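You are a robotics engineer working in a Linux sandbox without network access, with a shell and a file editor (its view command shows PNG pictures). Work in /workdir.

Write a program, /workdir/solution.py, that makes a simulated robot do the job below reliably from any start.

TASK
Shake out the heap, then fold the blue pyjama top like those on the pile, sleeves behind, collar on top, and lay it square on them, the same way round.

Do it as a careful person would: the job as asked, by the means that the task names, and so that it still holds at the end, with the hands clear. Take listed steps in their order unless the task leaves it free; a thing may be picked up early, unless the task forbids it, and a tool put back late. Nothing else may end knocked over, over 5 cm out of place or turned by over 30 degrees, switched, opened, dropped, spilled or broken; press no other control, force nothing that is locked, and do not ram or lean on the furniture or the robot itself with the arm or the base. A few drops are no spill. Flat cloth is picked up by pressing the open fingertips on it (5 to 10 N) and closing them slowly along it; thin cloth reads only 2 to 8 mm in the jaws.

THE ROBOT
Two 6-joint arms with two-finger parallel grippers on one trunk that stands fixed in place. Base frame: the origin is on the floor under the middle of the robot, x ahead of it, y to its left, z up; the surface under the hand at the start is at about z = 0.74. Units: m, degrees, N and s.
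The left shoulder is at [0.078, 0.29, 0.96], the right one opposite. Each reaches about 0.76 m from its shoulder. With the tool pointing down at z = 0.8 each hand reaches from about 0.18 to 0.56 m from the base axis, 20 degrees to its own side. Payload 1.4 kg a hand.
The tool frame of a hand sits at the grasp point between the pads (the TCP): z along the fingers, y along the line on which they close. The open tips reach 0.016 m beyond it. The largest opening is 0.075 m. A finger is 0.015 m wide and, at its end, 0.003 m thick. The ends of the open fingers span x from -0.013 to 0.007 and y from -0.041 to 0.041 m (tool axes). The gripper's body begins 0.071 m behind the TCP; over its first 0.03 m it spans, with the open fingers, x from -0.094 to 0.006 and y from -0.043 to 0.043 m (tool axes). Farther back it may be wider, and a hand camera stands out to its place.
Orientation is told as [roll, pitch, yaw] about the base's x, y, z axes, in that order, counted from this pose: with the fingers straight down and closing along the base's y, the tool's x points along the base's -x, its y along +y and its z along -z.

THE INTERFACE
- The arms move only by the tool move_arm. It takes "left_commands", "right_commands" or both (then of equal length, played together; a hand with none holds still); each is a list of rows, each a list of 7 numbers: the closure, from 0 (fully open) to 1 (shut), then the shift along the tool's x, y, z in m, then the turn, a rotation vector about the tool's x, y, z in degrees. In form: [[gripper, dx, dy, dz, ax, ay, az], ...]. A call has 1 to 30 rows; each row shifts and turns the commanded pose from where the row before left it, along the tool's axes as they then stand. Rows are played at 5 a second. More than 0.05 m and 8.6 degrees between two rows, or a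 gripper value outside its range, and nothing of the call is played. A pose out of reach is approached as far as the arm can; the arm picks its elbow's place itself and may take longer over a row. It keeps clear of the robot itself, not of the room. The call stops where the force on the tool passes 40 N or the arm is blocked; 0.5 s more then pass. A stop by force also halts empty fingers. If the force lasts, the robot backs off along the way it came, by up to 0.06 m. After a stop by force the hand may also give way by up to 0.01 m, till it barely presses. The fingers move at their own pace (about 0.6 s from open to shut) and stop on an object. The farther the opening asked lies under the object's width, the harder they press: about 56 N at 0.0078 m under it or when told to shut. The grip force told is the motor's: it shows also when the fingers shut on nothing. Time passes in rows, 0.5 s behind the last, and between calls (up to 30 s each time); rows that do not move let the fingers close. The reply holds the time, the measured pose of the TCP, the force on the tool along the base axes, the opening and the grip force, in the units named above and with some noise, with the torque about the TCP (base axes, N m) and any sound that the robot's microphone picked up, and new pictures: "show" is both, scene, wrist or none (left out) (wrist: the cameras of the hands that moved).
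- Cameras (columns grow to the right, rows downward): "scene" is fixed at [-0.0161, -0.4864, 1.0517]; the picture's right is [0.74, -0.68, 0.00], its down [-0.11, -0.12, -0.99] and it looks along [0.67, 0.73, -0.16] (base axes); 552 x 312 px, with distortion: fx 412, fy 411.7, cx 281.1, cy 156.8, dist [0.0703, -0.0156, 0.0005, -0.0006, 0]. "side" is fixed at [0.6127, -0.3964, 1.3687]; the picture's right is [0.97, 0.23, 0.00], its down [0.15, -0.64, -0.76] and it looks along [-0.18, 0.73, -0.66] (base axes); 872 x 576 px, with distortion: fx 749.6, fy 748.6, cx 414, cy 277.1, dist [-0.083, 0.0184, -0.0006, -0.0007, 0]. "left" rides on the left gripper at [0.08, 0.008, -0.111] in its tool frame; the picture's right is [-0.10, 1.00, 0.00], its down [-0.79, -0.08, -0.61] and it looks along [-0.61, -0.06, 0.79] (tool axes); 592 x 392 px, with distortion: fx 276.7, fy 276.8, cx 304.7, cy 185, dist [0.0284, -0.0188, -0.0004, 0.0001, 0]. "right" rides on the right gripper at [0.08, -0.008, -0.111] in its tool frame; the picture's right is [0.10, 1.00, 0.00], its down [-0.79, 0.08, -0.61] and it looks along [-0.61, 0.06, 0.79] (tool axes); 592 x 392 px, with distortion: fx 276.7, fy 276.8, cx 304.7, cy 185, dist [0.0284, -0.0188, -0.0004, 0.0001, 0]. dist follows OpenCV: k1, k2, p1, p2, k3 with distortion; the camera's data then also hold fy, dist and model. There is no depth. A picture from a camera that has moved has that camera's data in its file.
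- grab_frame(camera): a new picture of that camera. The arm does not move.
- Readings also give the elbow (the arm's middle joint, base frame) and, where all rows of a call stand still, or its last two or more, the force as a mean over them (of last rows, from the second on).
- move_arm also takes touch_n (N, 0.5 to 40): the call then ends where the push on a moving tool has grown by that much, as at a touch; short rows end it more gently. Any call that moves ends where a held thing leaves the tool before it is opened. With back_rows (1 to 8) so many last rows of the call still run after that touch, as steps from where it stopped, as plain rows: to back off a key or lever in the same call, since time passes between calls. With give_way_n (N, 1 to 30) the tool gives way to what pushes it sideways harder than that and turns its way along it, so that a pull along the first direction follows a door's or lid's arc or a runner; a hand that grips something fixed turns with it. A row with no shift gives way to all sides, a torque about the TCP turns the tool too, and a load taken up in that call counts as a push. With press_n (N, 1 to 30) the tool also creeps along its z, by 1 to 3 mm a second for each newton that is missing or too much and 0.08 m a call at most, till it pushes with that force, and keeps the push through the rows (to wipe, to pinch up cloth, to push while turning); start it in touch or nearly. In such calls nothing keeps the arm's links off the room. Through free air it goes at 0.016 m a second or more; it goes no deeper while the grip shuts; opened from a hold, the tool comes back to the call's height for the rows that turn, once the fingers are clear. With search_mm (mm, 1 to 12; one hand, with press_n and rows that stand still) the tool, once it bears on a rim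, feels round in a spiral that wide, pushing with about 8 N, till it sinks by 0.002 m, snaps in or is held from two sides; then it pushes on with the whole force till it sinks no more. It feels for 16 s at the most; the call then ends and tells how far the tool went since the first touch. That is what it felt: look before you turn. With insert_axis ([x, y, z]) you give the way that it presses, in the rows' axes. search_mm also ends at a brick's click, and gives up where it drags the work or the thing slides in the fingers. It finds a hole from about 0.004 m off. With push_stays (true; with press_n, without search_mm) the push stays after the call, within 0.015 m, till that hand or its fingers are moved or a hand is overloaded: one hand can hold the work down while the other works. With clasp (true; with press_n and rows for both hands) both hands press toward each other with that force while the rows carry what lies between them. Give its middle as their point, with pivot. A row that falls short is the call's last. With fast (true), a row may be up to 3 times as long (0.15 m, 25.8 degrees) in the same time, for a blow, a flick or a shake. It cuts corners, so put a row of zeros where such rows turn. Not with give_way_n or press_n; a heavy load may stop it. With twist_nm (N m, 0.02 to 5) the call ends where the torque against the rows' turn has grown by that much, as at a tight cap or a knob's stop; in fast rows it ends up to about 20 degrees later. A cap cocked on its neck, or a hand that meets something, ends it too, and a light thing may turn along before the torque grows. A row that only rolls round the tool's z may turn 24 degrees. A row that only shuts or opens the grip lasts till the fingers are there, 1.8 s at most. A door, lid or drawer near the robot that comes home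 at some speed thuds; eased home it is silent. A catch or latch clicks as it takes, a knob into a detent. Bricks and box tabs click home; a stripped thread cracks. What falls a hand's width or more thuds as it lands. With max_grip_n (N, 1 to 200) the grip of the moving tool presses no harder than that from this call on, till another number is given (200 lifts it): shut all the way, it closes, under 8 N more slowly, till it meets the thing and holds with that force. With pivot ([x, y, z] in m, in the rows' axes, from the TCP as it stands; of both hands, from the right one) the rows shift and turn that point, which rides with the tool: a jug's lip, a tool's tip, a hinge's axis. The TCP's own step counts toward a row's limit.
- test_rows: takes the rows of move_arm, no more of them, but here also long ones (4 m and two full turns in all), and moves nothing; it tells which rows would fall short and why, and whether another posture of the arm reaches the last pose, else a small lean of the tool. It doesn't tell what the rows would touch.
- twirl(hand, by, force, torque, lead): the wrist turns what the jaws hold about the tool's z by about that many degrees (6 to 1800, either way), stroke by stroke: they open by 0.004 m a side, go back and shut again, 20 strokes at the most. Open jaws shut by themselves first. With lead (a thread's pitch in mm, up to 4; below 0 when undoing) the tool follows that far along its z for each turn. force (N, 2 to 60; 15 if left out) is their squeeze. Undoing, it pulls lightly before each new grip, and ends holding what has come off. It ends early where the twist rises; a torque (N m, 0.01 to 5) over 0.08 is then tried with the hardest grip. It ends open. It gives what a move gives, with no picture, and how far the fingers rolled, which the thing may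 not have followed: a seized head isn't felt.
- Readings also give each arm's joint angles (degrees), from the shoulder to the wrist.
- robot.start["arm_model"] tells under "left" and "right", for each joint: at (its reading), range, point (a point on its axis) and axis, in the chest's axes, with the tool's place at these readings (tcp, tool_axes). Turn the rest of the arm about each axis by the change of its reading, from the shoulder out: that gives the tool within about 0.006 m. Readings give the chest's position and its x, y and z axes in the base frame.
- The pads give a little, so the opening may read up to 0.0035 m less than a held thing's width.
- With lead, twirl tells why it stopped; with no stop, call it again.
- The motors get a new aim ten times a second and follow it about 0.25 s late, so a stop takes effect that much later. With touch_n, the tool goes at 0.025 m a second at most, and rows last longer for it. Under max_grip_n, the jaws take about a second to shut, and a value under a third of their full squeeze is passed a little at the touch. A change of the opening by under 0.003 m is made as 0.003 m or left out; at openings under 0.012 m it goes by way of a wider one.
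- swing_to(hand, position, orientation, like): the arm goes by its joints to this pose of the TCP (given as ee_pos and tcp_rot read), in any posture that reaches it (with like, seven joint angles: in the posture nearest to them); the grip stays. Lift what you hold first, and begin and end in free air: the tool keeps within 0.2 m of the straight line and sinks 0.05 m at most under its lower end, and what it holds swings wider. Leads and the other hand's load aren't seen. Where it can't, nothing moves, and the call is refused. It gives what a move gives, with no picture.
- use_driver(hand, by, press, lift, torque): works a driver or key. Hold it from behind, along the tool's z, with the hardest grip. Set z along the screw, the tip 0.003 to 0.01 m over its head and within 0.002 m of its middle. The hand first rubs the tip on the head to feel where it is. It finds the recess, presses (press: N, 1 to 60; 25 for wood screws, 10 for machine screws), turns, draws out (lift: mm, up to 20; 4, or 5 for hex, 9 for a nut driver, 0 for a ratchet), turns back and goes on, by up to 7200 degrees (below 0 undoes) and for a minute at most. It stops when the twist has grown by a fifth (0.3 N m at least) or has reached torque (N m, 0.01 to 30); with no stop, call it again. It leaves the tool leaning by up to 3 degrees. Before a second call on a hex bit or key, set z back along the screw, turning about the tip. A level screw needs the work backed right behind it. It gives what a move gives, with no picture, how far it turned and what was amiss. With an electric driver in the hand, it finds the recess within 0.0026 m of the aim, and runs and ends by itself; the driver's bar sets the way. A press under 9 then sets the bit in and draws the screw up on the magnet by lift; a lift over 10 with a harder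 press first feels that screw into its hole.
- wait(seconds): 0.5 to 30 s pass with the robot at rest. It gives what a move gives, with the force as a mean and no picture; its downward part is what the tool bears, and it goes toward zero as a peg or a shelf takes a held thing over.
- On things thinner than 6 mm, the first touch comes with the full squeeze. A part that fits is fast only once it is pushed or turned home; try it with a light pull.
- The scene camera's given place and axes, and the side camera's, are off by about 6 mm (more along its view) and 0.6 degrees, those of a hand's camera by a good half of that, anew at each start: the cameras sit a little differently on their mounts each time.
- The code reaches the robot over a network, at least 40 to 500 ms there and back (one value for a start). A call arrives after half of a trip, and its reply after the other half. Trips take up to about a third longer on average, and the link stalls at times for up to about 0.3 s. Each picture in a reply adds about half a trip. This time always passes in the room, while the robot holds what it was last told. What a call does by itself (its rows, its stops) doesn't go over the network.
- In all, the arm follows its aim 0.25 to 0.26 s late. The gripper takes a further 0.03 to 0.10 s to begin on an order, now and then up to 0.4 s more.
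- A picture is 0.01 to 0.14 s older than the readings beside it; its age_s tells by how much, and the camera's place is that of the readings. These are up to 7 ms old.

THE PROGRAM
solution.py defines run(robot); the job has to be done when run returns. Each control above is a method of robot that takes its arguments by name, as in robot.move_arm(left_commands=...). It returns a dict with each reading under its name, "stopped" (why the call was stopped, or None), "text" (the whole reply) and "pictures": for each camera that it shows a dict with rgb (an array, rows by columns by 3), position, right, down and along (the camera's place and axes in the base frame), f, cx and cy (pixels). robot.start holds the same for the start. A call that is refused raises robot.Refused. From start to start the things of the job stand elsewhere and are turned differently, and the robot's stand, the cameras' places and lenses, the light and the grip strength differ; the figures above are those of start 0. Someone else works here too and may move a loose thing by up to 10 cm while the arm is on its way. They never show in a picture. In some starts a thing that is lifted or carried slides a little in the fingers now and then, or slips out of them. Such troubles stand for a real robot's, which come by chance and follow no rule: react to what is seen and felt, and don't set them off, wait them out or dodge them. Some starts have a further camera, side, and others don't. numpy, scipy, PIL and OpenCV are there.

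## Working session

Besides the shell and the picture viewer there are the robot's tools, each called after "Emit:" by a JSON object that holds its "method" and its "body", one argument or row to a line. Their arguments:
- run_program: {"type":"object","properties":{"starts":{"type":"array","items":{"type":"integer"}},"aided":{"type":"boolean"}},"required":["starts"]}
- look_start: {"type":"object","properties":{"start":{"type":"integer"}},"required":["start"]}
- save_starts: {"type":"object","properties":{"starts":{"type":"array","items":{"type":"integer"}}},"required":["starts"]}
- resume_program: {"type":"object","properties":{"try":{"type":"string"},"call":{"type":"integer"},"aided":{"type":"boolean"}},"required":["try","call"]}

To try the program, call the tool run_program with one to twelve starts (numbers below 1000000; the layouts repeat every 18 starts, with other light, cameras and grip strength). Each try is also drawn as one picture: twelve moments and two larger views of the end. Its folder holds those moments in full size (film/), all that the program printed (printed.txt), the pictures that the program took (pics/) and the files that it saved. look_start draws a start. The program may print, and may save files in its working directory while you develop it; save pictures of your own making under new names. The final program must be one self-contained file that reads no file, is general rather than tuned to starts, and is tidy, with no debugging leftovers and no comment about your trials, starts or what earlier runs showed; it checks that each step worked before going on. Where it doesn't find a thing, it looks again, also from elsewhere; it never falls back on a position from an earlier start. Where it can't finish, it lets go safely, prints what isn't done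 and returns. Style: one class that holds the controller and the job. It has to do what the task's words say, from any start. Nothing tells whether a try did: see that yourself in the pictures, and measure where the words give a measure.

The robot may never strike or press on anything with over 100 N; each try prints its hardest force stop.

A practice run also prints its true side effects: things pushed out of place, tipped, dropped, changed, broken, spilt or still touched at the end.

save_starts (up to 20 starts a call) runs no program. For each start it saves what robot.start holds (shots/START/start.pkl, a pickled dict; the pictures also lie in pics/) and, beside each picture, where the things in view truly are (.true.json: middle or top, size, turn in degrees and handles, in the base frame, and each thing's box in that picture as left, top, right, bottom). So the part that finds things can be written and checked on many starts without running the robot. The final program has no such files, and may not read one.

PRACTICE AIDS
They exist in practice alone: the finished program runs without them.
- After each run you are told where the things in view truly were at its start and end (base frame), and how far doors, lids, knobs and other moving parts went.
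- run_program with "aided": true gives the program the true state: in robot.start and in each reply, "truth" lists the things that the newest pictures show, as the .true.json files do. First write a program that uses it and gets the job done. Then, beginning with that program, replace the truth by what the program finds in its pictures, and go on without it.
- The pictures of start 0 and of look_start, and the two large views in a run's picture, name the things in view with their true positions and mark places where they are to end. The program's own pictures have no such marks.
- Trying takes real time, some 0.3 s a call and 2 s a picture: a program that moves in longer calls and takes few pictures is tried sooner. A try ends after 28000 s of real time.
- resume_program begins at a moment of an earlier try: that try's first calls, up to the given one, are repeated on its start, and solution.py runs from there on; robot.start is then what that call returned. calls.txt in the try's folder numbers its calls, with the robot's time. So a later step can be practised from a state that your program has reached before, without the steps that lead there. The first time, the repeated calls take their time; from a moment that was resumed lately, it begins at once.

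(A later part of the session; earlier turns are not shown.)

```bash
cd /workdir && ls runs | tr '\n' ' '; echo; grep -l test_rows dev/*.py old1/* 2>/dev/null; grep -h STOP runs/013_start*/log.txt | cut -c1-420 | head -70
```

```text
002_start1 003_start0 005_start0 006_start0 006_start13 006_start2 006_start9 007_start14 007_start19 007_start23 007_start50000 008_start14 010_start13 010_start14 010_start15 010_start17 010_start21 010_start24 010_start25 010_start7 011_start14 012_start14 013_start10 013_start1002 013_start13 013_start14 013_start17 013_start19 013_start20 013_start21 013_start23 013_start24 013_start7 013_start9 
#26 98s pile_see n10 |l [ 0.331 -0.174  0.889] [-16.  28. -15.] e[0. 0. 0.] F-0 w60.0 |r [ 0.46  -0.268  0.881] [-8. -7.  1.] e[0. 0. 0.] F0 w59.8 STOP stopped in row 11 (left hand): the arm was blocked (arm near the other arm); the commanded pose is now the measured one []
#27 100s pile_see n5 |l [ 0.326 -0.202  0.868] [-15.  32. -13.] e[0. 0. 0.] F0 w60.0 |r [ 0.477 -0.262  0.87 ] [-10.  -7.   4.] e[0. 0. 0.] F1 w59.8 STOP stopped in row 6 (left hand): the arm was blocked (arm near the other arm); the commanded pose is now the measured one []
#29 103s  n3 |l [ 0.333 -0.219  0.87 ] [-13.  38. -15.] e[0. 0. 0.] F0 w60.0 |r [ 0.485 -0.262  0.897] [-11.  -2.   0.] e[0. 0. 0.] F0 w59.8 STOP None [('left hand out of reach, approached as far as the arm can', 'row 1 (row 1: the arm would meet the other arm; short by 0.024 m and 2.0 degrees)')]
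#41 152s carry n12 |l [ 0.323 -0.313  0.853] [-11.  37. -42.] e[0. 0. 0.] F-1 w4.2 |r [ 0.477 -0.302  0.847] [-12.  -9.  -8.] e[0. 0. 0.] F-1 w4.8 STOP None [('left hand out of reach, approached as far as the arm can', 'row 11 (row 11: the arm would meet the other arm; short by 0.005 m and 2.0 degrees)')]
#50 172s push_pil n13 |r [ 0.406 -0.257  0.751] [-13.  15. -36.] e[0. 0. 0.] F2 w0.0 STOP stopped in row 9 (right hand): the force on the tool passed its limit at 40 N (the readings are from after the stop); the commanded pose is now the measured one []
#51 174s push_pil n7 |r [ 0.402 -0.28   0.75 ] [-14.  17. -31.] e[0. 0. 0.] F6 w0.0 STOP stopped in row 6 (right hand): the force on the tool passed its limit at 40 N (the readings are from after the stop); the commanded pose is now the measured one []
#52 176s push_pil n5 |r [ 0.401 -0.287  0.751] [-14.  18. -31.] e[0. 0. 0.] F1 w0.0 STOP stopped in row 4 (right hand): the force on the tool passed its limit at 40 N (the readings are from after the stop); the commanded pose is now the measured one []
#3 17s look_at_ n6 |l [0.314 0.111 1.023] [-24.   9.  -2.] e[0. 0. 0.] F0 w0.0 |r [ 0.302 -0.379  0.999] [-1. -1.  0.] e[0. 0. 0.] F1 w0.0 STOP None [('left hand out of reach, approached as far as the arm can', 'row 6 (row 6: joint 4 at its end (1 is at the shoulder); short by 0.021 m and 4.0 degrees)')]
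#4 18s look_at_ n2 |l [0.305 0.106 1.025] [-27.   9.  -2.] e[0. 0. 0.] F2 w0.0 |r [ 0.301 -0.38   1.   ] [ 1. -1. -1.] e[0. 0. 0.] F1 w0.0 STOP None [('left hand out of reach, approached as far as the arm can', 'row 2 (row 2: joint 4 at its end (1 is at the shoulder); short by 0.009 m and 2.0 degrees)')]
#14 54s carry n25 |l [ 0.533 -0.071  1.007] [ 19.   6. -45.] e[0. 0. 0.] F1 w3.8 |r [ 0.285 -0.139  1.   ] [16.  2. -2.] e[0. 0. 0.] F1 w3.6 STOP None [('left hand out of reach, approached as far as the arm can', "row 22 (row 22: the arm can't take that pose from this posture; short by 0.013 m and 3.0 degrees)")]
#15 56s carry n9 |l [ 0.529 -0.076  1.001] [ 19.   5. -44.] e[0. 0. 0.] F-2 w3.8 |r [ 0.284 -0.139  1.   ] [13.  2. -1.] e[0. 0. 0.] F-1 w3.6 STOP None [('left hand out of reach, approached as far as the arm can', "row 2 (row 2: the arm can't take that pose from this posture; short by 0.006 m and 1.0 degrees)")]
#16 59s carry n9 |l [ 0.538 -0.081  1.001] [ 16.   7. -47.] e[0. 0. 0.] F-1 w3.8 |r [ 0.281 -0.14   1.   ] [11.  1. -1.] e[0. 0. 0.] F1 w3.6 STOP None [('left hand out of reach, approached as far as the arm can', "row 3 (row 3: the arm can't take that pose from this posture; short by 0.007 m and 2.0 degrees)")]
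#17 61s carry n19 |l [ 0.54  -0.086  0.992] [ 14.   8. -48.] e[0. 0. 0.] F-1 w3.8 |r [ 0.277 -0.136  0.987] [ 9. -0. -6.] e[0. 0. 0.] F0 w3.6 STOP None [('left hand out of reach, approached as far as the arm can', "row 2 (row 2: the arm can't take that pose from this posture; short by 0.011 m and 1.0 degrees)")]
#18 63s carry n19 |l [ 0.544 -0.091  0.993] [ 12.  10. -49.] e[0. 0. 0.] F1 w3.8 |r [ 0.277 -0.138  0.979] [  8.   0. -10.] e[0. 0. 0.] F1 w3.6 STOP None [('left hand out of reach, approached as far as the arm can', 'row 2 (row 2: the arm is stretched; short by 0.008 m and 1.0 degrees)')]
#19 65s carry n19 |l [ 0.55  -0.102  0.971] [  8.  13. -50.] e[0. 0. 0.] F1 w3.8 |r [ 0.276 -0.139  0.961] [  6.   1. -17.] e[0. 0. 0.] F1 w3.6 STOP None [('left hand out of reach, approached as far as the arm can', 'row 5 (row 5: the arm is stretched; short by 0.011 m and 1.0 degrees)')]
#39 134s carry n18 |l [0.415 0.05  1.121] [-85.  25.  22.] e[0. 0. 0.] F-3 w4.2 |r [ 0.42  -0.112  1.133] [-86. -13.  25.] e[0. 0. 0.] F-2 w4.4 STOP None [('left hand out of reach, approached as far as the arm can', 'row 18 (row 18: joint 4 at its end (1 is at the shoulder); short by 0.014 m and 2.0 degrees)')]
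#40 136s carry n4 |l [0.414 0.052 1.125] [-84.  25.  22.] e[0. 0. 0.] F2 w4.2 |r [ 0.429 -0.113  1.138] [-84. -14.  25.] e[0. 0. 0.] F-4 w4.4 STOP None [('left hand out of reach, approached as far as the arm can', 'row 2 (row 2: joint 4 at its end (1 is at the shoulder); short by 0.007 m and 1.0 degrees)')]
#41 138s carry n4 |l [0.413 0.052 1.127] [-84.  26.  22.] e[0. 0. 0.] F-3 w4.2 |r [ 0.425 -0.11   1.137] [-83. -13.  24.] e[0. 0. 0.] F-1 w4.4 STOP None [('left hand out of reach, approached as far as the arm can', 'row 2 (row 2: joint 4 at its end (1 is at the shoulder); short by 0.005 m and 1.0 degrees)')]
#42 140s carry n31 |l [0.409 0.047 1.128] [-82.  28.  20.] e[0. 0. 0.] F1 w4.2 |r [ 0.427 -0.117  1.138] [-80. -11.  25.] e[0. 0. 0.] F-4 w4.4 STOP None [('left hand out of reach, approached as far as the arm can', 'row 2 (row 2: joint 4 at its end (1 is at the shoulder); short by 0.008 m and 3.0 degrees)')]
#43 143s carry n28 |l [0.404 0.043 1.126] [-80.  29.  19.] e[0. 0. 0.] F1 w4.2 |r [ 0.428 -0.119  1.139] [-77. -11.  26.] e[0. 0. 0.] F-4 w4.4 STOP None [('left hand out of reach, approached as far as the arm can', 'row 2 (row 2: joint 4 at its end (1 is at the shoulder); short by 0.006 m and 3.0 degrees)')]
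#44 146s carry n28 |l [0.397 0.032 1.126] [-76.  32.  15.] e[0. 0. 0.] F2 w4.2 |r [ 0.428 -0.124  1.139] [-73.  -9.  27.] e[0. 0. 0.] F-4 w4.4 STOP None [('left hand out of reach, approached as far as the arm can', 'row 2 (row 2: joint 4 at its end (1 is at the shoulder); short by 0.006 m and 2.0 degrees)')]
#45 148s carry n32 |l [0.393 0.025 1.123] [-74.  33.  13.] e[0. 0. 0.] F3 w4.2 |r [ 0.429 -0.13   1.137] [-69.  -8.  27.] e[0. 0. 0.] F-4 w4.2 STOP None [('left hand out of reach, approached as far as the arm can', 'row 2 (row 2: joint 4 at its end (1 is at the shoulder); short by 0.007 m and 3.0 degrees)')]
#46 150s carry n31 |l [0.39  0.021 1.124] [-72.  34.  11.] e[0. 0. 0.] F0 w4.2 |r [ 0.428 -0.134  1.135] [-66.  -7.  28.] e[0. 0. 0.] F3 w4.2 STOP None [('left hand out of reach, approached as far as the arm can', 'row 1 (row 1: joint 4 at its end (1 is at the shoulder); short by 0.006 m and 3.0 degrees)')]
#47 152s carry n28 |l [0.386 0.017 1.121] [-70.  35.   9.] e[0. 0. 0.] F2 w4.2 |r [ 0.431 -0.136  1.136] [-65.  -7.  28.] e[0. 0. 0.] F-3 w4.2 STOP None [('left hand out of reach, approached as far as the arm can', 'row 1 (row 1: joint 4 at its end (1 is at the shoulder); short by 0.005 m and 2.0 degrees)')]
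#48 154s carry n32 |l [0.382 0.004 1.117] [-68.  35.   7.] e[0. 0. 0.] F-3 w4.2 |r [ 0.431 -0.154  1.126] [-62.  -6.  28.] e[0. 0. 0.] F-4 w4.2 STOP None [('left hand out of reach, approached as far as the arm can', 'row 2 (row 2: joint 4 at its end (1 is at the shoulder); short by 0.015 m and 3.0 degrees)')]
#49 157s carry n31 |l [ 0.369 -0.022  1.104] [-65.  35.   3.] e[0. 0. 0.] F-2 w4.2 |r [ 0.43  -0.173  1.115] [-57.  -5.  27.] e[0. 0. 0.] F-1 w4.2 STOP None [('left hand out of reach, approached as far as the arm can', 'row 3 (row 3: joint 4 at its end (1 is at the shoulder); short by 0.014 m and 3.0 degrees)')]
#50 160s carry n29 |l [ 0.365 -0.034  1.097] [-63.  35.   1.] e[0. 0. 0.] F2 w4.2 |r [ 0.428 -0.184  1.107] [-55.  -5.  26.] e[0. 0. 0.] F1 w4.2 STOP None [('left hand out of reach, approached as far as the arm can', 'row 2 (row 2: joint 4 at its end (1 is at the shoulder); short by 0.014 m and 3.0 degrees)')]
#14 64s carry n21 |l [ 0.587 -0.05   0.899] [  8.  -4. -76.] e[0. 0. 0.] F-0 w4.3 |r [ 0.303 -0.069  0.892] [  5.   1. -23.] e[0. 0. 0.] F1 w3.6 STOP stopped in row 16 (left hand): the arm was blocked; the commanded pose is now the measured one []
#15 68s carry n14 |l [ 0.582 -0.004  0.857] [  6.   8. -43.] e[0. 0. 0.] F1 w4.2 |r [ 0.298 -0.04   0.866] [  6.   5. -27.] e[0. 0. 0.] F-0 w3.6 STOP None [('right hand out of reach, approached as far as the arm can', 'row 11 (row 11: the arm would meet the other arm; short by 0.011 m and 1.0 degrees)')]
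#16 69s carry n6 |l [0.581 0.007 0.846] [  7.   6. -42.] e[0. 0. 0.] F1 w4.2 |r [ 0.302 -0.031  0.859] [  6.   5. -26.] e[0. 0. 0.] F-0 w3.6 STOP None [('right hand out of reach, approached as far as the arm can', 'row 2 (row 2: the arm would meet the other arm; short by 0.004 m and 1.0 degrees)')]
#17 71s carry n11 |l [0.581 0.016 0.837] [  7.   6. -42.] e[0. 0. 0.] F-0 w4.2 |r [ 0.301 -0.029  0.858] [  6.   5. -26.] e[0. 0. 0.] F-0 w3.6 STOP None [('right hand out of reach, approached as far as the arm can', 'row 1 (row 1: the arm would meet the other arm; short by 0.014 m and 2.0 degrees)')]
#18 73s carry n11 |l [0.58  0.027 0.824] [  6.   4. -42.] e[0. 0. 0.] F-2 w4.2 |r [ 0.301 -0.019  0.846] [  6.   3. -24.] e[0. 0. 0.] F-0 w3.6 STOP None [('right hand out of reach, approached as far as the arm can', 'row 2 (row 2: the arm would meet the other arm; short by 0.013 m and 2.0 degrees)')]
#19 75s carry n10 |l [0.583 0.033 0.825] [  5.   5. -43.] e[0. 0. 0.] F1 w4.2 |r [ 0.298 -0.012  0.84 ] [  6.   2. -23.] e[0. 0. 0.] F1 w3.6 STOP None [('right hand out of reach, approached as far as the arm can', 'row 2 (row 2: the arm would meet the other arm; short by 0.012 m and 2.0 degrees)')]
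#30 104s pile_see n15 |l [ 0.332 -0.132  0.884] [  1.  15. -35.] e[0. 0. 0.] F1 w48.0 |r [ 0.476 -0.187  0.888] [ 4. -3.  2.] e[0. 0. 0.] F0 w48.0 STOP None [('right hand out of reach, approached as far as the arm can', 'row 12 (row 12: joint 4 at its end (1 is at the shoulder); short by 0.012 m and 1.0 degrees)')]
#13 53s carry n21 |l [ 0.596 -0.11   0.978] [ 11.  16. -58.] e[0. 0. 0.] F-2 w3.0 |r [ 0.288 -0.138  0.982] [  7.   3. -11.] e[0. 0. 0.] F1 w3.7 STOP None [('left hand out of reach, approached as far as the arm can', 'row 3 (row 3: the arm is stretched; short by 0.005 m and 4.0 degrees)')]
#14 55s carry n21 |l [ 0.596 -0.11   0.978] [  6.  14. -65.] e[0. 0. 0.] F1 w3.0 |r [ 0.29  -0.138  0.971] [  6.   3. -15.] e[0. 0. 0.] F0 w3.7 STOP None [('left hand out of reach, approached as far as the arm can', 'row 4 (row 4: the arm is stretched; short by 0.004 m and 3.0 degrees)')]
#15 60s carry n21 |l [ 0.585 -0.004  0.85 ] [  7.   4. -50.] e[0. 0. 0.] F-2 w3.0 |r [ 0.284 -0.043  0.862] [  5.  -0. -25.] e[0. 0. 0.] F-0 w3.7 STOP None [('right hand out of reach, approached as far as the arm can', 'row 18 (row 18: the arm would meet the other arm; short by 0.015 m and 0.0 degrees)')]
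#16 62s carry n12 |l [0.588 0.001 0.852] [  5.   6. -50.] e[0. 0. 0.] F1 w3.0 |r [ 0.282 -0.033  0.853] [  5.  -1. -25.] e[0. 0. 0.] F-1 w3.7 STOP None [('left hand out of reach, approached as far as the arm can', 'row 1 (row 1: the arm would meet the other arm; short by 0.006 m and 1.0 degrees)')]
#17 64s carry n12 |l [0.583 0.04  0.811] [  6.   4. -45.] e[0. 0. 0.] F2 w3.0 |r [0.279 0.002 0.821] [  5.  -4. -21.] e[0. 0. 0.] F0 w3.7 STOP None [('right hand out of reach, approached as far as the arm can', 'row 5 (row 5: the arm would meet the other arm; short by 0.008 m and 1.0 degrees)')]
#18 66s carry n8 |l [0.577 0.067 0.786] [  6.   2. -43.] e[0. 0. 0.] F3 w3.0 |r [0.277 0.029 0.795] [  4.  -7. -16.] e[0. 0. 0.] F1 w3.7 STOP None [('right hand out of reach, approached as far as the arm can', 'row 4 (row 4: the arm would meet the other arm; short by 0.013 m and 2.0 degrees)')]
#20 69s release n7 |l [0.577 0.067 0.785] [  5.   3. -43.] e[0. 0. 0.] F2 w41.0 |r [0.277 0.037 0.799] [  4.  -7. -15.] e[0. 0. 0.] F-0 w41.8 STOP None [('left hand out of reach, approached as far as the arm can', 'row 1 (row 1: the arm is stretched; short by 0.014 m and 1.0 degrees)'), ('right hand out of reach, approached as far as the arm can', 'row 1 (row 1: the arm would meet the other arm; short by 0.005 m and 
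#21 71s release n11 |l [0.573 0.104 0.824] [  7.   2. -42.] e[0. 0. 0.] F-1 w41.0 |r [0.275 0.061 0.835] [  5.  -5. -11.] e[0. 0. 0.] F-1 w41.8 STOP None [('right hand out of reach, approached as far as the arm can', 'row 5 (row 5: the arm would meet the other arm; short by 0.006 m and 1.0 degrees)')]
#22 72s release n7 |l [0.575 0.102 0.835] [  6.   3. -42.] e[0. 0. 0.] F-1 w41.0 |r [0.275 0.06  0.836] [  5.  -5. -11.] e[0. 0. 0.] F-1 w41.8 STOP None [('right hand out of reach, approached as far as the arm can', 'row 1 (row 1: the arm would meet the other arm; short by 0.008 m and 1.0 degrees)')]
#31 95s pile_see n11 |l [ 0.419 -0.198  0.877] [-24.  18. -38.] e[0. 0. 0.] F1 w60.0 |r [ 0.561 -0.273  0.86 ] [-19.   5.   9.] e[0. 0. 0.] F0 w60.0 STOP None [('left hand out of reach, approached as far as the arm can', 'row 11 (row 11: the arm is stretched; short by 0.011 m and 1.0 degrees)')]
#42 132s carry n23 |l [ 0.423 -0.228  1.09 ] [-25.  59. -23.] e[0. 0. 0.] F-2 w5.5 |r [ 0.562 -0.285  1.078] [-27.  23.  25.] e[0. 0. 0.] F0 w5.0 STOP None [('left hand out of reach, approached as far as the arm can', 'row 16 (row 16: the arm is stretched; short by 0.019 m and 3.0 degrees)')]
#43 135s carry n15 |l [ 0.39  -0.286  1.031] [-23.  39. -47.] e[0. 0. 0.] F1 w5.3 |r [ 0.534 -0.347  1.032] [-23.  22.   8.] e[0. 0. 0.] F1 w5.0 STOP None [('left hand out of reach, approached as far as the arm can', 'row 12 (row 12: the arm is stretched; short by 0.01 m and 0.0 degrees)')]
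#45 139s carry n6 |l [ 0.366 -0.337  0.998] [-24.  37. -55.] e[0. 0. 0.] F0 w5.3 |r [ 0.51  -0.393  0.994] [-23.  16.  -1.] e[0. 0. 0.] F-3 w5.0 STOP None [('left hand out of reach, approached as far as the arm can', 'row 1 (row 1: the arm is stretched; short by 0.011 m and 2.0 degrees)')]
#46 141s carry n6 |l [ 0.363 -0.341  0.993] [-24.  37. -55.] e[0. 0. 0.] F0 w5.3 |r [ 0.507 -0.399  0.988] [-23.  15.  -2.] e[0. 0. 0.] F-3 w5.0 STOP None [('left hand out of reach, approached as far as the arm can', 'row 1 (row 1: the arm is stretched; short by 0.004 m and 0.0 degrees)')]
#47 143s carry n6 |l [ 0.358 -0.357  0.975] [-23.  34. -60.] e[0. 0. 0.] F2 w5.3 |r [ 0.498 -0.414  0.972] [-23.  13.  -6.] e[0. 0. 0.] F-2 w5.0 STOP None [('left hand out of reach, approached as far as the arm can', 'row 4 (row 4: the arm is stretched; short by 0.01 m and 2.0 degrees)')]
#56 166s push_pil n17 |r [ 0.48  -0.292  0.753] [-24.  32. -35.] e[0. 0. 0.] F1 w0.0 STOP stopped in row 12 (right hand): the force on the tool passed its limit at 40 N (the readings are from after the stop); the commanded pose is now the measured one []
#57 167s push_pil n8 |r [ 0.477 -0.308  0.751] [-25.  32. -33.] e[0. 0. 0.] F2 w0.0 STOP stopped in row 5 (right hand): the force on the tool passed its limit at 40 N (the readings are from after the stop); the commanded pose is now the measured one []
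#58 169s push_pil n7 |r [ 0.475 -0.324  0.751] [-25.  33. -33.] e[0. 0. 0.] F1 w0.0 STOP stopped in row 5 (right hand): the force on the tool passed its limit at 40 N (the readings are from after the stop); the commanded pose is now the measured one []
#3 17s look_at_ n9 |l [0.312 0.122 1.026] [-27.   9.   0.] e[0. 0. 0.] F-1 w0.0 |r [ 0.325 -0.328  1.015] [-0. -1. -3.] e[0. 0. 0.] F-0 w0.0 STOP None [('right hand out of reach, approached as far as the arm can', 'row 8 (row 8: joint 4 at its end (1 is at the shoulder); short by 0.03 m and 1.0 degrees)')]
#13 65s carry n34 |l [ 0.528 -0.074  0.919] [ -5.   8. -52.] e[0. 0. 0.] F3 w3.5 |r [ 0.29  -0.056  0.883] [  5.   1. -23.] e[0. 0. 0.] F1 w3.5 STOP stopped in row 30 (left hand): the arm was blocked (forearm on something outside); the commanded pose is now the measured one []
#14 68s carry n13 |l [ 0.523 -0.062  0.906] [ -1.   4. -48.] e[0. 0. 0.] F-0 w3.5 |r [ 0.291 -0.057  0.884] [  5.   1. -23.] e[0. 0. 0.] F-1 w3.5 STOP stopped in row 7 (left hand): the arm was blocked; the commanded pose is now the measured one []
#15 71s carry n12 |l [ 0.521 -0.054  0.901] [  1.   2. -45.] e[0. 0. 0.] F1 w3.5 |r [ 0.291 -0.052  0.879] [  5.   2. -24.] e[0. 0. 0.] F-1 w3.5 STOP stopped in row 8 (left hand): the arm was blocked; the commanded pose is now the measured one []
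#16 74s carry n15 |l [ 0.518 -0.051  0.897] [ -3.   4. -45.] e[0. 0. 0.] F4 w3.5 |r [ 0.289 -0.036  0.86 ] [  6.   2. -22.] e[0. 0. 0.] F-1 w3.5 STOP stopped in row 5 (left hand): the arm was blocked (forearm on the other arm); the commanded pose is now the measured one [('left hand out of reach, approached as far as the arm can', 'row 5 (row 5: the arm would meet the other arm; short by 0.013 m and 1.0 degrees)'), (
#17 76s carry n15 |l [ 0.518 -0.05   0.895] [ -5.   5. -45.] e[0. 0. 0.] F3 w3.5 |r [ 0.288 -0.028  0.854] [  5.   3. -19.] e[0. 0. 0.] F-0 w3.5 STOP stopped in row 5 (left hand): the arm was blocked (forearm on something outside); the commanded pose is now the measured one []
#18 79s carry n15 |l [ 0.516 -0.048  0.894] [ -6.   6. -45.] e[0. 0. 0.] F3 w3.5 |r [ 0.293 -0.021  0.842] [  5.   3. -19.] e[0. 0. 0.] F-3 w3.5 STOP stopped in row 6 (left hand): the arm was blocked (forearm on something outside); the commanded pose is now the measured one []
#20 83s release n8 |l [ 0.511 -0.044  0.9  ] [ -8.   6. -48.] e[0. 0. 0.] F2 w41.6 |r [ 0.286 -0.011  0.865] [  5.   3. -15.] e[0. 0. 0.] F0 w41.6 STOP stopped in row 4 (left hand): the arm was blocked (forearm on something outside); the commanded pose is now the measured one []
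#21 85s release n7 |l [ 0.507 -0.032  0.908] [ -6.   3. -47.] e[0. 0. 0.] F1 w41.6 |r [0.29  0.001 0.868] [  5.   4. -14.] e[0. 0. 0.] F-1 w41.6 STOP stopped in row 4 (left hand): the arm was blocked; the commanded pose is now the measured one [('right hand out of reach, approached as far as the arm can', 'row 4 (row 4: the arm would meet the other arm; short by 0.01 m and 1.0 degrees)')]
#22 87s release n6 |l [ 0.518 -0.019  0.954] [ -7.  10. -45.] e[0. 0. 0.] F-2 w41.6 |r [0.291 0.011 0.894] [  5.   6. -13.] e[0. 0. 0.] F-2 w41.6 STOP None [('right hand out of reach, approached as far as the arm can', 'row 3 (row 3: the arm would meet the other arm; short by 0.009 m and 1.0 degrees)')]
#31 110s pile_see n10 |l [ 0.311 -0.234  0.866] [-16.  33. -17.] e[0. 0. 0.] F-1 w60.1 |r [ 0.47  -0.284  0.862] [-13.  -7.  -5.] e[0. 0. 0.] F-1 w59.8 STOP None [('left hand out of reach, approached as far as the arm can', 'row 10 (row 10: the arm would meet the other arm; short by 0.004 m and 0.0 degrees)')]
#38 136s pinch n3 STRAIN 31@((2), (25)) |l [0.541 0.035 0.799] [-88.  22.   1.] e[0. 0. 0.] F2 w60.1 |r [ 0.535 -0.111  0.789] [-89. -14.  -1.] e[0. 0. 0.] F1 w59.6 STOP None [('left hand out of reach, approached as far as the arm can', "row 1 (row 1: the arm can't take that pose from this posture; short by 0.009 m and 0.0 degrees)")]
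#39 136s pinch n2 STRAIN 28@((1), (25)) |l [0.537 0.026 0.781] [-88.  22.   1.] e[0. 0. 0.] F1 w60.1 |r [ 0.531 -0.108  0.768] [-90. -14.  -1.] e[0. 0. 0.] F0 w59.6 STOP None [('left hand out of reach, approached as far as the arm can', "row 1 (row 1: the arm can't take that pose from this posture; short by 0.01 m and 1.0 degrees)")]
#41 147s pinch n5 STRAIN 16@((0), (24)) |l [0.537 0.014 0.751] [-88.  22.   1.] e[0. 0. 0.] F8 w0.0 T0.02 lean1.2 |r [ 0.529 -0.093  0.749] [-90. -17.  -1.] e[0. 0. 0.] F10 w6.6 T0.16 lean-1.2 STOP None [('left hand out of reach, approached as far as the arm can', "row 6 (row 6: the arm can't take that pose from this posture; short by 0.0 m and 0.0 degrees)")]
#14 70s carry n20 |l [0.57  0.019 0.838] [  7.   1. -47.] e[0. 0. 0.] F-1 w4.1 |r [ 0.291 -0.014  0.845] [  5.   1. -24.] e[0. 0. 0.] F-0 w4.4 STOP None [('right hand out of reach, approached as far as the arm can', 'row 19 (row 19: the arm would meet the other arm; short by 0.013 m and 0.0 degrees)')]
#15 71s carry n4 |l [0.572 0.027 0.834] [  6.   2. -47.] e[0. 0. 0.] F0 w4.1 |r [ 0.29  -0.009  0.84 ] [  5.   1. -24.] e[0. 0. 0.] F0 w4.4 STOP None [('right hand out of reach, approached as far as the arm can', 'row 2 (row 2: the arm would meet the other arm; short by 0.006 m and 0.0 degrees)')]
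#16 73s carry n4 |l [0.57  0.028 0.831] [  6.   1. -47.] e[0. 0. 0.] F1 w4.1 |r [ 0.29  -0.008  0.839] [  5.   1. -24.] e[0. 0. 0.] F-0 w4.4 STOP None [('right hand out of reach, approached as far as the arm can', 'row 1 (row 1: the arm would meet the other arm; short by 0.004 m and 0.0 degrees)')]
#17 75s carry n9 |l [0.568 0.035 0.822] [  6.   1. -46.] e[0. 0. 0.] F0 w4.1 |r [ 0.29  -0.007  0.838] [  5.   1. -24.] e[0. 0. 0.] F0 w4.4 STOP None [('right hand out of reach, approached as far as the arm can', 'row 1 (row 1: the arm would meet the other arm; short by 0.013 m and 1.0 degrees)')]
```

```bash
cd /workdir && cat tools/dry.py tools/vm.sh tools/zoom.py tmp/lay.py; cat dev/e4.py dev/e2.py; ls runs/013_start9 | head -100 | tr '\n' ' '
```

```text
import sys,pickle,json,glob,importlib.util,os,numpy as np
from scipy.spatial.transform import Rotation as Rot
sp=importlib.util.spec_from_file_location('sol','/workdir/solution.py'); S=importlib.util.module_from_spec(sp); sp.loader.exec_module(S)
R0=np.diag([-1.,1,-1])
class Fake:
    class Refused(Exception): pass
    def __init__(s,n):
        s.start=pickle.load(open(f'/workdir/shots/{n}/start.pkl','rb')); th={}
        for f in glob.glob(f'/workdir/shots/{n if n else 18}/pics/*.true.json'):
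            for t in json.load(open(f))['things']: th[t['name']]=t
        s.th=th; s.r=dict(s.start); s.dry=True
        s.p={h:(np.array(s.r[h+'_ee_pos']),Rot.from_euler('xyz',s.r[h+'_tcp_rot'],degrees=True).as_matrix()@R0) for h in S.HANDS}
        T=th['blue pyjama top']; s.walls=(T['centre'][0]+0.232,T['centre'][1]+0.46,T['centre'][1]-0.69); s.worst=[1,1,1]
    def locate(s,b,colour,top,cal):
        q=dict(seen=1,agrees=1,sticks_out=0)
        if cal:
            T=s.th['blue pyjama top']; oc=np.array(T['own_corners'])[:,:2]; o=(oc[0]+oc[1])/2
            return S.outline(x=o[0],y=o[1],heading=S.heading_of(T['neck'][:2]-o),offsets={h:np.zeros(6) for h in S.HANDS},**q)
        if colour=='green' and b.pile is None:
            G=s.th['folded green pyjama top']; a=G['yaw']+90; x,y=G['centre'][:2]-0.3415*S.unit(a); return {**top,'x':x,'y':y,'heading':a,**q}
        return {**top,**q}
    def move_arm(s,**k):
        s.r=dict(s.r); s.r['pictures']={}
        for h in S.HANDS:
            rows=k.get(h+'_commands') or []; p,R=s.p[h]; assert len(rows)<=30
            for r in rows:
                m=3 if k.get('fast') else 1
                assert np.linalg.norm(r[1:4])<=0.05*m and np.linalg.norm(r[4:])<=8.6*m,r
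                p=p+R@r[1:4]; R=R@Rot.from_rotvec(r[4:],degrees=True).as_matrix(); s.r[h+'_grip_width']=max(0.075*(1-r[0]),0.004)
                B=S.posture(h,S.pose_of(p+S.TIP*R[:,2],R))[1]; ok=B[:,0]>s.walls[0]-0.55
                c=[(s.walls[0]-B[:,0]-S.RADII).min(),(s.walls[1]-B[:,1]-S.RADII)[ok].min(),(B[:,1]-s.walls[2]-S.RADII)[ok].min()]; s.worst=np.minimum(s.worst,c)
            s.p[h]=(p,R); s.r[h+'_ee_pos']=p.tolist(); s.r[h+'_tcp_rot']=Rot.from_matrix(R@R0).as_euler('xyz',degrees=True).tolist()
        s.r['time_s']+=0.9+0.2*max(len(k.get(h+'_commands') or []) for h in S.HANDS); return s.r
    def wait(s,seconds): return s.r
os.chdir('/workdir/tmp')
for n in sys.argv[1:]:
    print('=====',n); f=Fake(int(n)); S.run(f); print('WALLS far/left/right',f.worst,'time %.0f'%f.r['time_s'])
#!/bin/bash
# vm.sh run regex cols w
cd /workdir; python3 - "$@" <<'P'
import sys,re,glob,os; sys.path.insert(0,'tools')
from mont import mont
fs=[f for r in sys.argv[1].split(',') for f in sorted(glob.glob(f'runs/{r}/v_*')) if re.search(sys.argv[2],os.path.basename(f))]
mont(fs,sys.argv[5] if len(sys.argv)>5 else 'tmp/a.png',int(sys.argv[3]),int(sys.argv[4]),[f.split('start')[1].replace('/v_',' ')[:-4] for f in fs])
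P
import cv2,numpy as np,sys,glob,re,os
def crop(f,size):
    im=cv2.imread(f); b=im.astype(int); m=((b[...,0]-b[...,2])>25).astype(np.uint8); m=cv2.erode(m,np.ones((3,3)))
    ys,xs=np.nonzero(m)
    if len(xs)<200: return None
    cx,cy=(xs.min()+xs.max())//2,(ys.min()+ys.max())//2; r=max(np.ptp(xs),np.ptp(ys))//2+25
    p=cv2.copyMakeBorder(im,r,r,r,r,cv2.BORDER_CONSTANT); c=cv2.resize(p[cy:cy+2*r,cx:cx+2*r],(size,size),interpolation=cv2.INTER_CUBIC)
    cv2.putText(c,f.split('runs/')[1].replace('_start','s').replace('/v_',' ')[:-4],(4,16),0,0.5,(0,255,255),1); return c
os.chdir('/workdir')
fs=[f for r in sys.argv[1].split(',') for f in sorted(glob.glob(f'runs/{r}/v_*')) if re.search(sys.argv[2],os.path.basename(f))]
cols,size=int(sys.argv[3]),int(sys.argv[4]); ims=[c for c in (crop(f,size) for f in fs) if c is not None]
ims+=[np.zeros((size,size,3),np.uint8)]*(-len(ims)%cols)
cv2.imwrite(sys.argv[5] if len(sys.argv)>5 else 'tmp/a.png',np.vstack([np.hstack(ims[i:i+cols]) for i in range(0,len(ims),cols)]))
import sys,json,glob,numpy as np
sys.path.insert(0,'/workdir')
import solution as S
for n in range(18):
    th={}
    for f in glob.glob(f'/workdir/shots/{n if n else 18}/pics/*.true.json'):
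        for t in json.load(open(f))['things']: th[t['name']]=t
    T=th['blue pyjama top']; G=th.get('folded green pyjama top')
    if G is None: print(n,'no green'); continue
    a=G['yaw']+90; c=np.array(G['centre'][:2]); P=lambda u,v:c+u*S.unit(a)+v*S.unit(a+90)
    d=lambda p:np.linalg.norm(p-S.SHOULDER['left'][:2])
    print(n,'blue',np.round(T['centre'][:2],3),'pile',c.round(3),'h%.0f'%a,'farleft %.2f nearright %.2f'%(d(P(.115,.089)),d(P(-.093,-.089))),P(-.093,-.089).round(2),'walls %.2f %.2f'%(T['centre'][0]+.232,T['centre'][1]-.69))
def show(b,tag):
    b.snap(tag,('side',)); print(tag,[(t['name'][7:12],t['centre'],t['yaw'],t['tilt']) for t in b.truth if 'folded' in t['name']],b.r['right_wrist_force'])
def main(b):
    b.calibrate(); c,a=b.room['pile']; u=unit(a); v=unit(a+90); b.room['pile']=None
    p=c-0.125*v
    b.follow({'right':[np.r_[p,0.92,a-90,0,0],np.r_[p,0.80,a-90,0,0]]},exact=True,grip=0,step=0.04); show(b,'before')
    b.go(right=(P3(p,0.755),),hold=2); b.say('down',('right',))
    for i in range(3):
        b.go(right=(P3(p+0.03*(i+1)*v,0.755),),step=0.01,hold=2); b.say('push',('right',)); show(b,'push')
    b.go(right=[(P3(p+0.08*v,0.76),),(P3(p+0.08*v,0.83),),(P3(c+0.06*v,0.83),),(P3(c+0.06*v,0.79),)]); show(b,'over')
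    b.go(right=(None,),hold=6,press_n=7); b.say('pressed',('right',)); show(b,'pressed')
    b.go(right=(b.cmd['right'][0]-P3(0.03*v,0),),step=0.006,hold=2,press_n=7); b.say('slid',('right',)); show(b,'slid')
    b.go(right=(None,None,0.2),hold=2,press_n=7);b.play({'right':[(*b.cmd['right'],g) for g in (0.4,0.6,0.8,1,1)]},press_n=7); b.say('closed',('right',)); show(b,'closed')
    b.go(right=(b.cmd['right'][0]+[0,0,0.06],),hold=2); b.say('lift',('right',)); show(b,'lift')
def main(b):
    T=b.thing('blue'); oc=np.array(T['own_corners']); c=np.array(T['centre']); hx=oc[:2,0].mean()
    print('T',T)
    b.log.append(dict(tag='start',pics=b.r['pictures'],truth=b.truth,r={k:v for k,v in b.r.items() if k!='pictures'}))
    P=[(0.30,0.13,1.0,0,0,0),(0.30,0.22,1.0,-30,0,0),(0.42,0.15,0.95,0,0,0),(0.45,0.2,1.0,-90,0,0),(0.40,0.13,0.90,0,-15,0),(0.55,0.18,0.9,0,25,0),(0.35,0.2,0.95,0,0,-20),(0.30,0.13,1.0,0,0,0),(0.36,0.15,0.86,0,0,0)]
    for x,y,z,yaw,tilt,lean in P:
        b.go(**{h:([x,c[1]+SIDE[h]*y,z],ori(SIDE[h]*yaw,tilt,SIDE[h]*lean),1) for h in HANDS},hold=2,step=0.05); b.say('pose')
        b.snap('p',HANDS)
    pts={'left':oc[0]+[0.10,-0.06,0],'right':oc[1]+[0.10,0.06,0]}
    b.go(**{h:([*pts[h][:2],0.80],ori(),0) for h in HANDS})
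    for lean in (-6,-3,0,3,6):
        b.go(**{h:([*pts[h][:2],0.768],ori(0,0,lean),0) for h in HANDS},hold=2); 
        print('free',lean,[(b.r[h+'_wrist_force'],b.r[h+'_wrist_torque']) for h in HANDS])
        b.go(left=(None,),right=(None,),hold=9,press_n=7)
        print('pres',lean,[(b.r[h+'_ee_pos'][2],b.r[h+'_tcp_rot'][0],b.r[h+'_wrist_force'],b.r[h+'_wrist_torque']) for h in HANDS])
    b.go(**{h:([*pts[h][:2],0.85],ori(),0) for h in HANDS})
calls.txt film film.png log.pkl log.txt pics printed.txt solution.py v_000_see_side.jpg v_001_look_left.jpg v_001_look_right.jpg v_002_look_left.jpg v_002_look_right.jpg v_002_see_side.jpg v_003_look_right.jpg v_003_see_side.jpg v_004_look_right.jpg v_004_see_side.jpg v_005_look_right.jpg v_005_see_side.jpg v_006_look_left.jpg v_006_look_right.jpg v_006_see_side.jpg v_007_look_left.jpg v_007_look_right.jpg v_007_see_side.jpg v_008_look_left.jpg v_008_look_right.jpg v_012_pinch_side.jpg v_013_carry_scene.jpg v_013_carry_side.jpg v_014_shake_a_side.jpg v_015_carry_scene.jpg v_015_carry_side.jpg v_015_look_left.jpg v_015_look_right.jpg v_016_carry_scene.jpg v_016_carry_side.jpg v_017_carry_scene.jpg v_017_carry_side.jpg v_018_carry_scene.jpg v_018_carry_side.jpg v_019_carry_scene.jpg v_019_carry_side.jpg v_020_carry_scene.jpg v_020_carry_side.jpg v_021_carry_scene.jpg v_021_carry_side.jpg v_022_release_side.jpg v_023_release_side.jpg v_024_look_right.jpg v_024_see_side.jpg v_025_crossed_scene.jpg v_025_crossed_side.jpg v_026_push_pi_side.jpg v_027_push_pi_side.jpg v_028_push_pi_side.jpg v_029_push_pi_side.jpg v_030_look_right.jpg v_030_see_side.jpg v_031_pushed_scene.jpg v_031_pushed_side.jpg v_032_look_left.jpg v_032_look_right.jpg v_034_look_left.jpg v_034_look_right.jpg v_034_see_side.jpg v_035_look_left.jpg v_035_look_right.jpg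 v_039_pinch_side.jpg v_040_carry_scene.jpg v_040_carry_side.jpg v_041_carry_scene.jpg v_041_carry_side.jpg v_041_look_left.jpg v_041_look_right.jpg v_042_carry_scene.jpg v_042_carry_side.jpg v_043_carry_scene.jpg v_043_carry_side.jpg v_044_carry_scene.jpg v_044_carry_side.jpg v_045_carry_scene.jpg v_045_carry_side.jpg v_046_carry_scene.jpg v_046_carry_side.jpg v_047_release_side.jpg v_048_release_side.jpg v_049_look_right.jpg v_049_see_side.jpg v_050_laid_scene.jpg v_050_laid_side.jpg v_051_push_pi_side.jpg v_052_push_pi_side.jpg v_053_push_pi_side.jpg v_054_push_pi_side.jpg v_055_push_pi_side.jpg v_056_push_pi_side.jpg v_057_look_right.jpg v_057_see_side.jpg 
```

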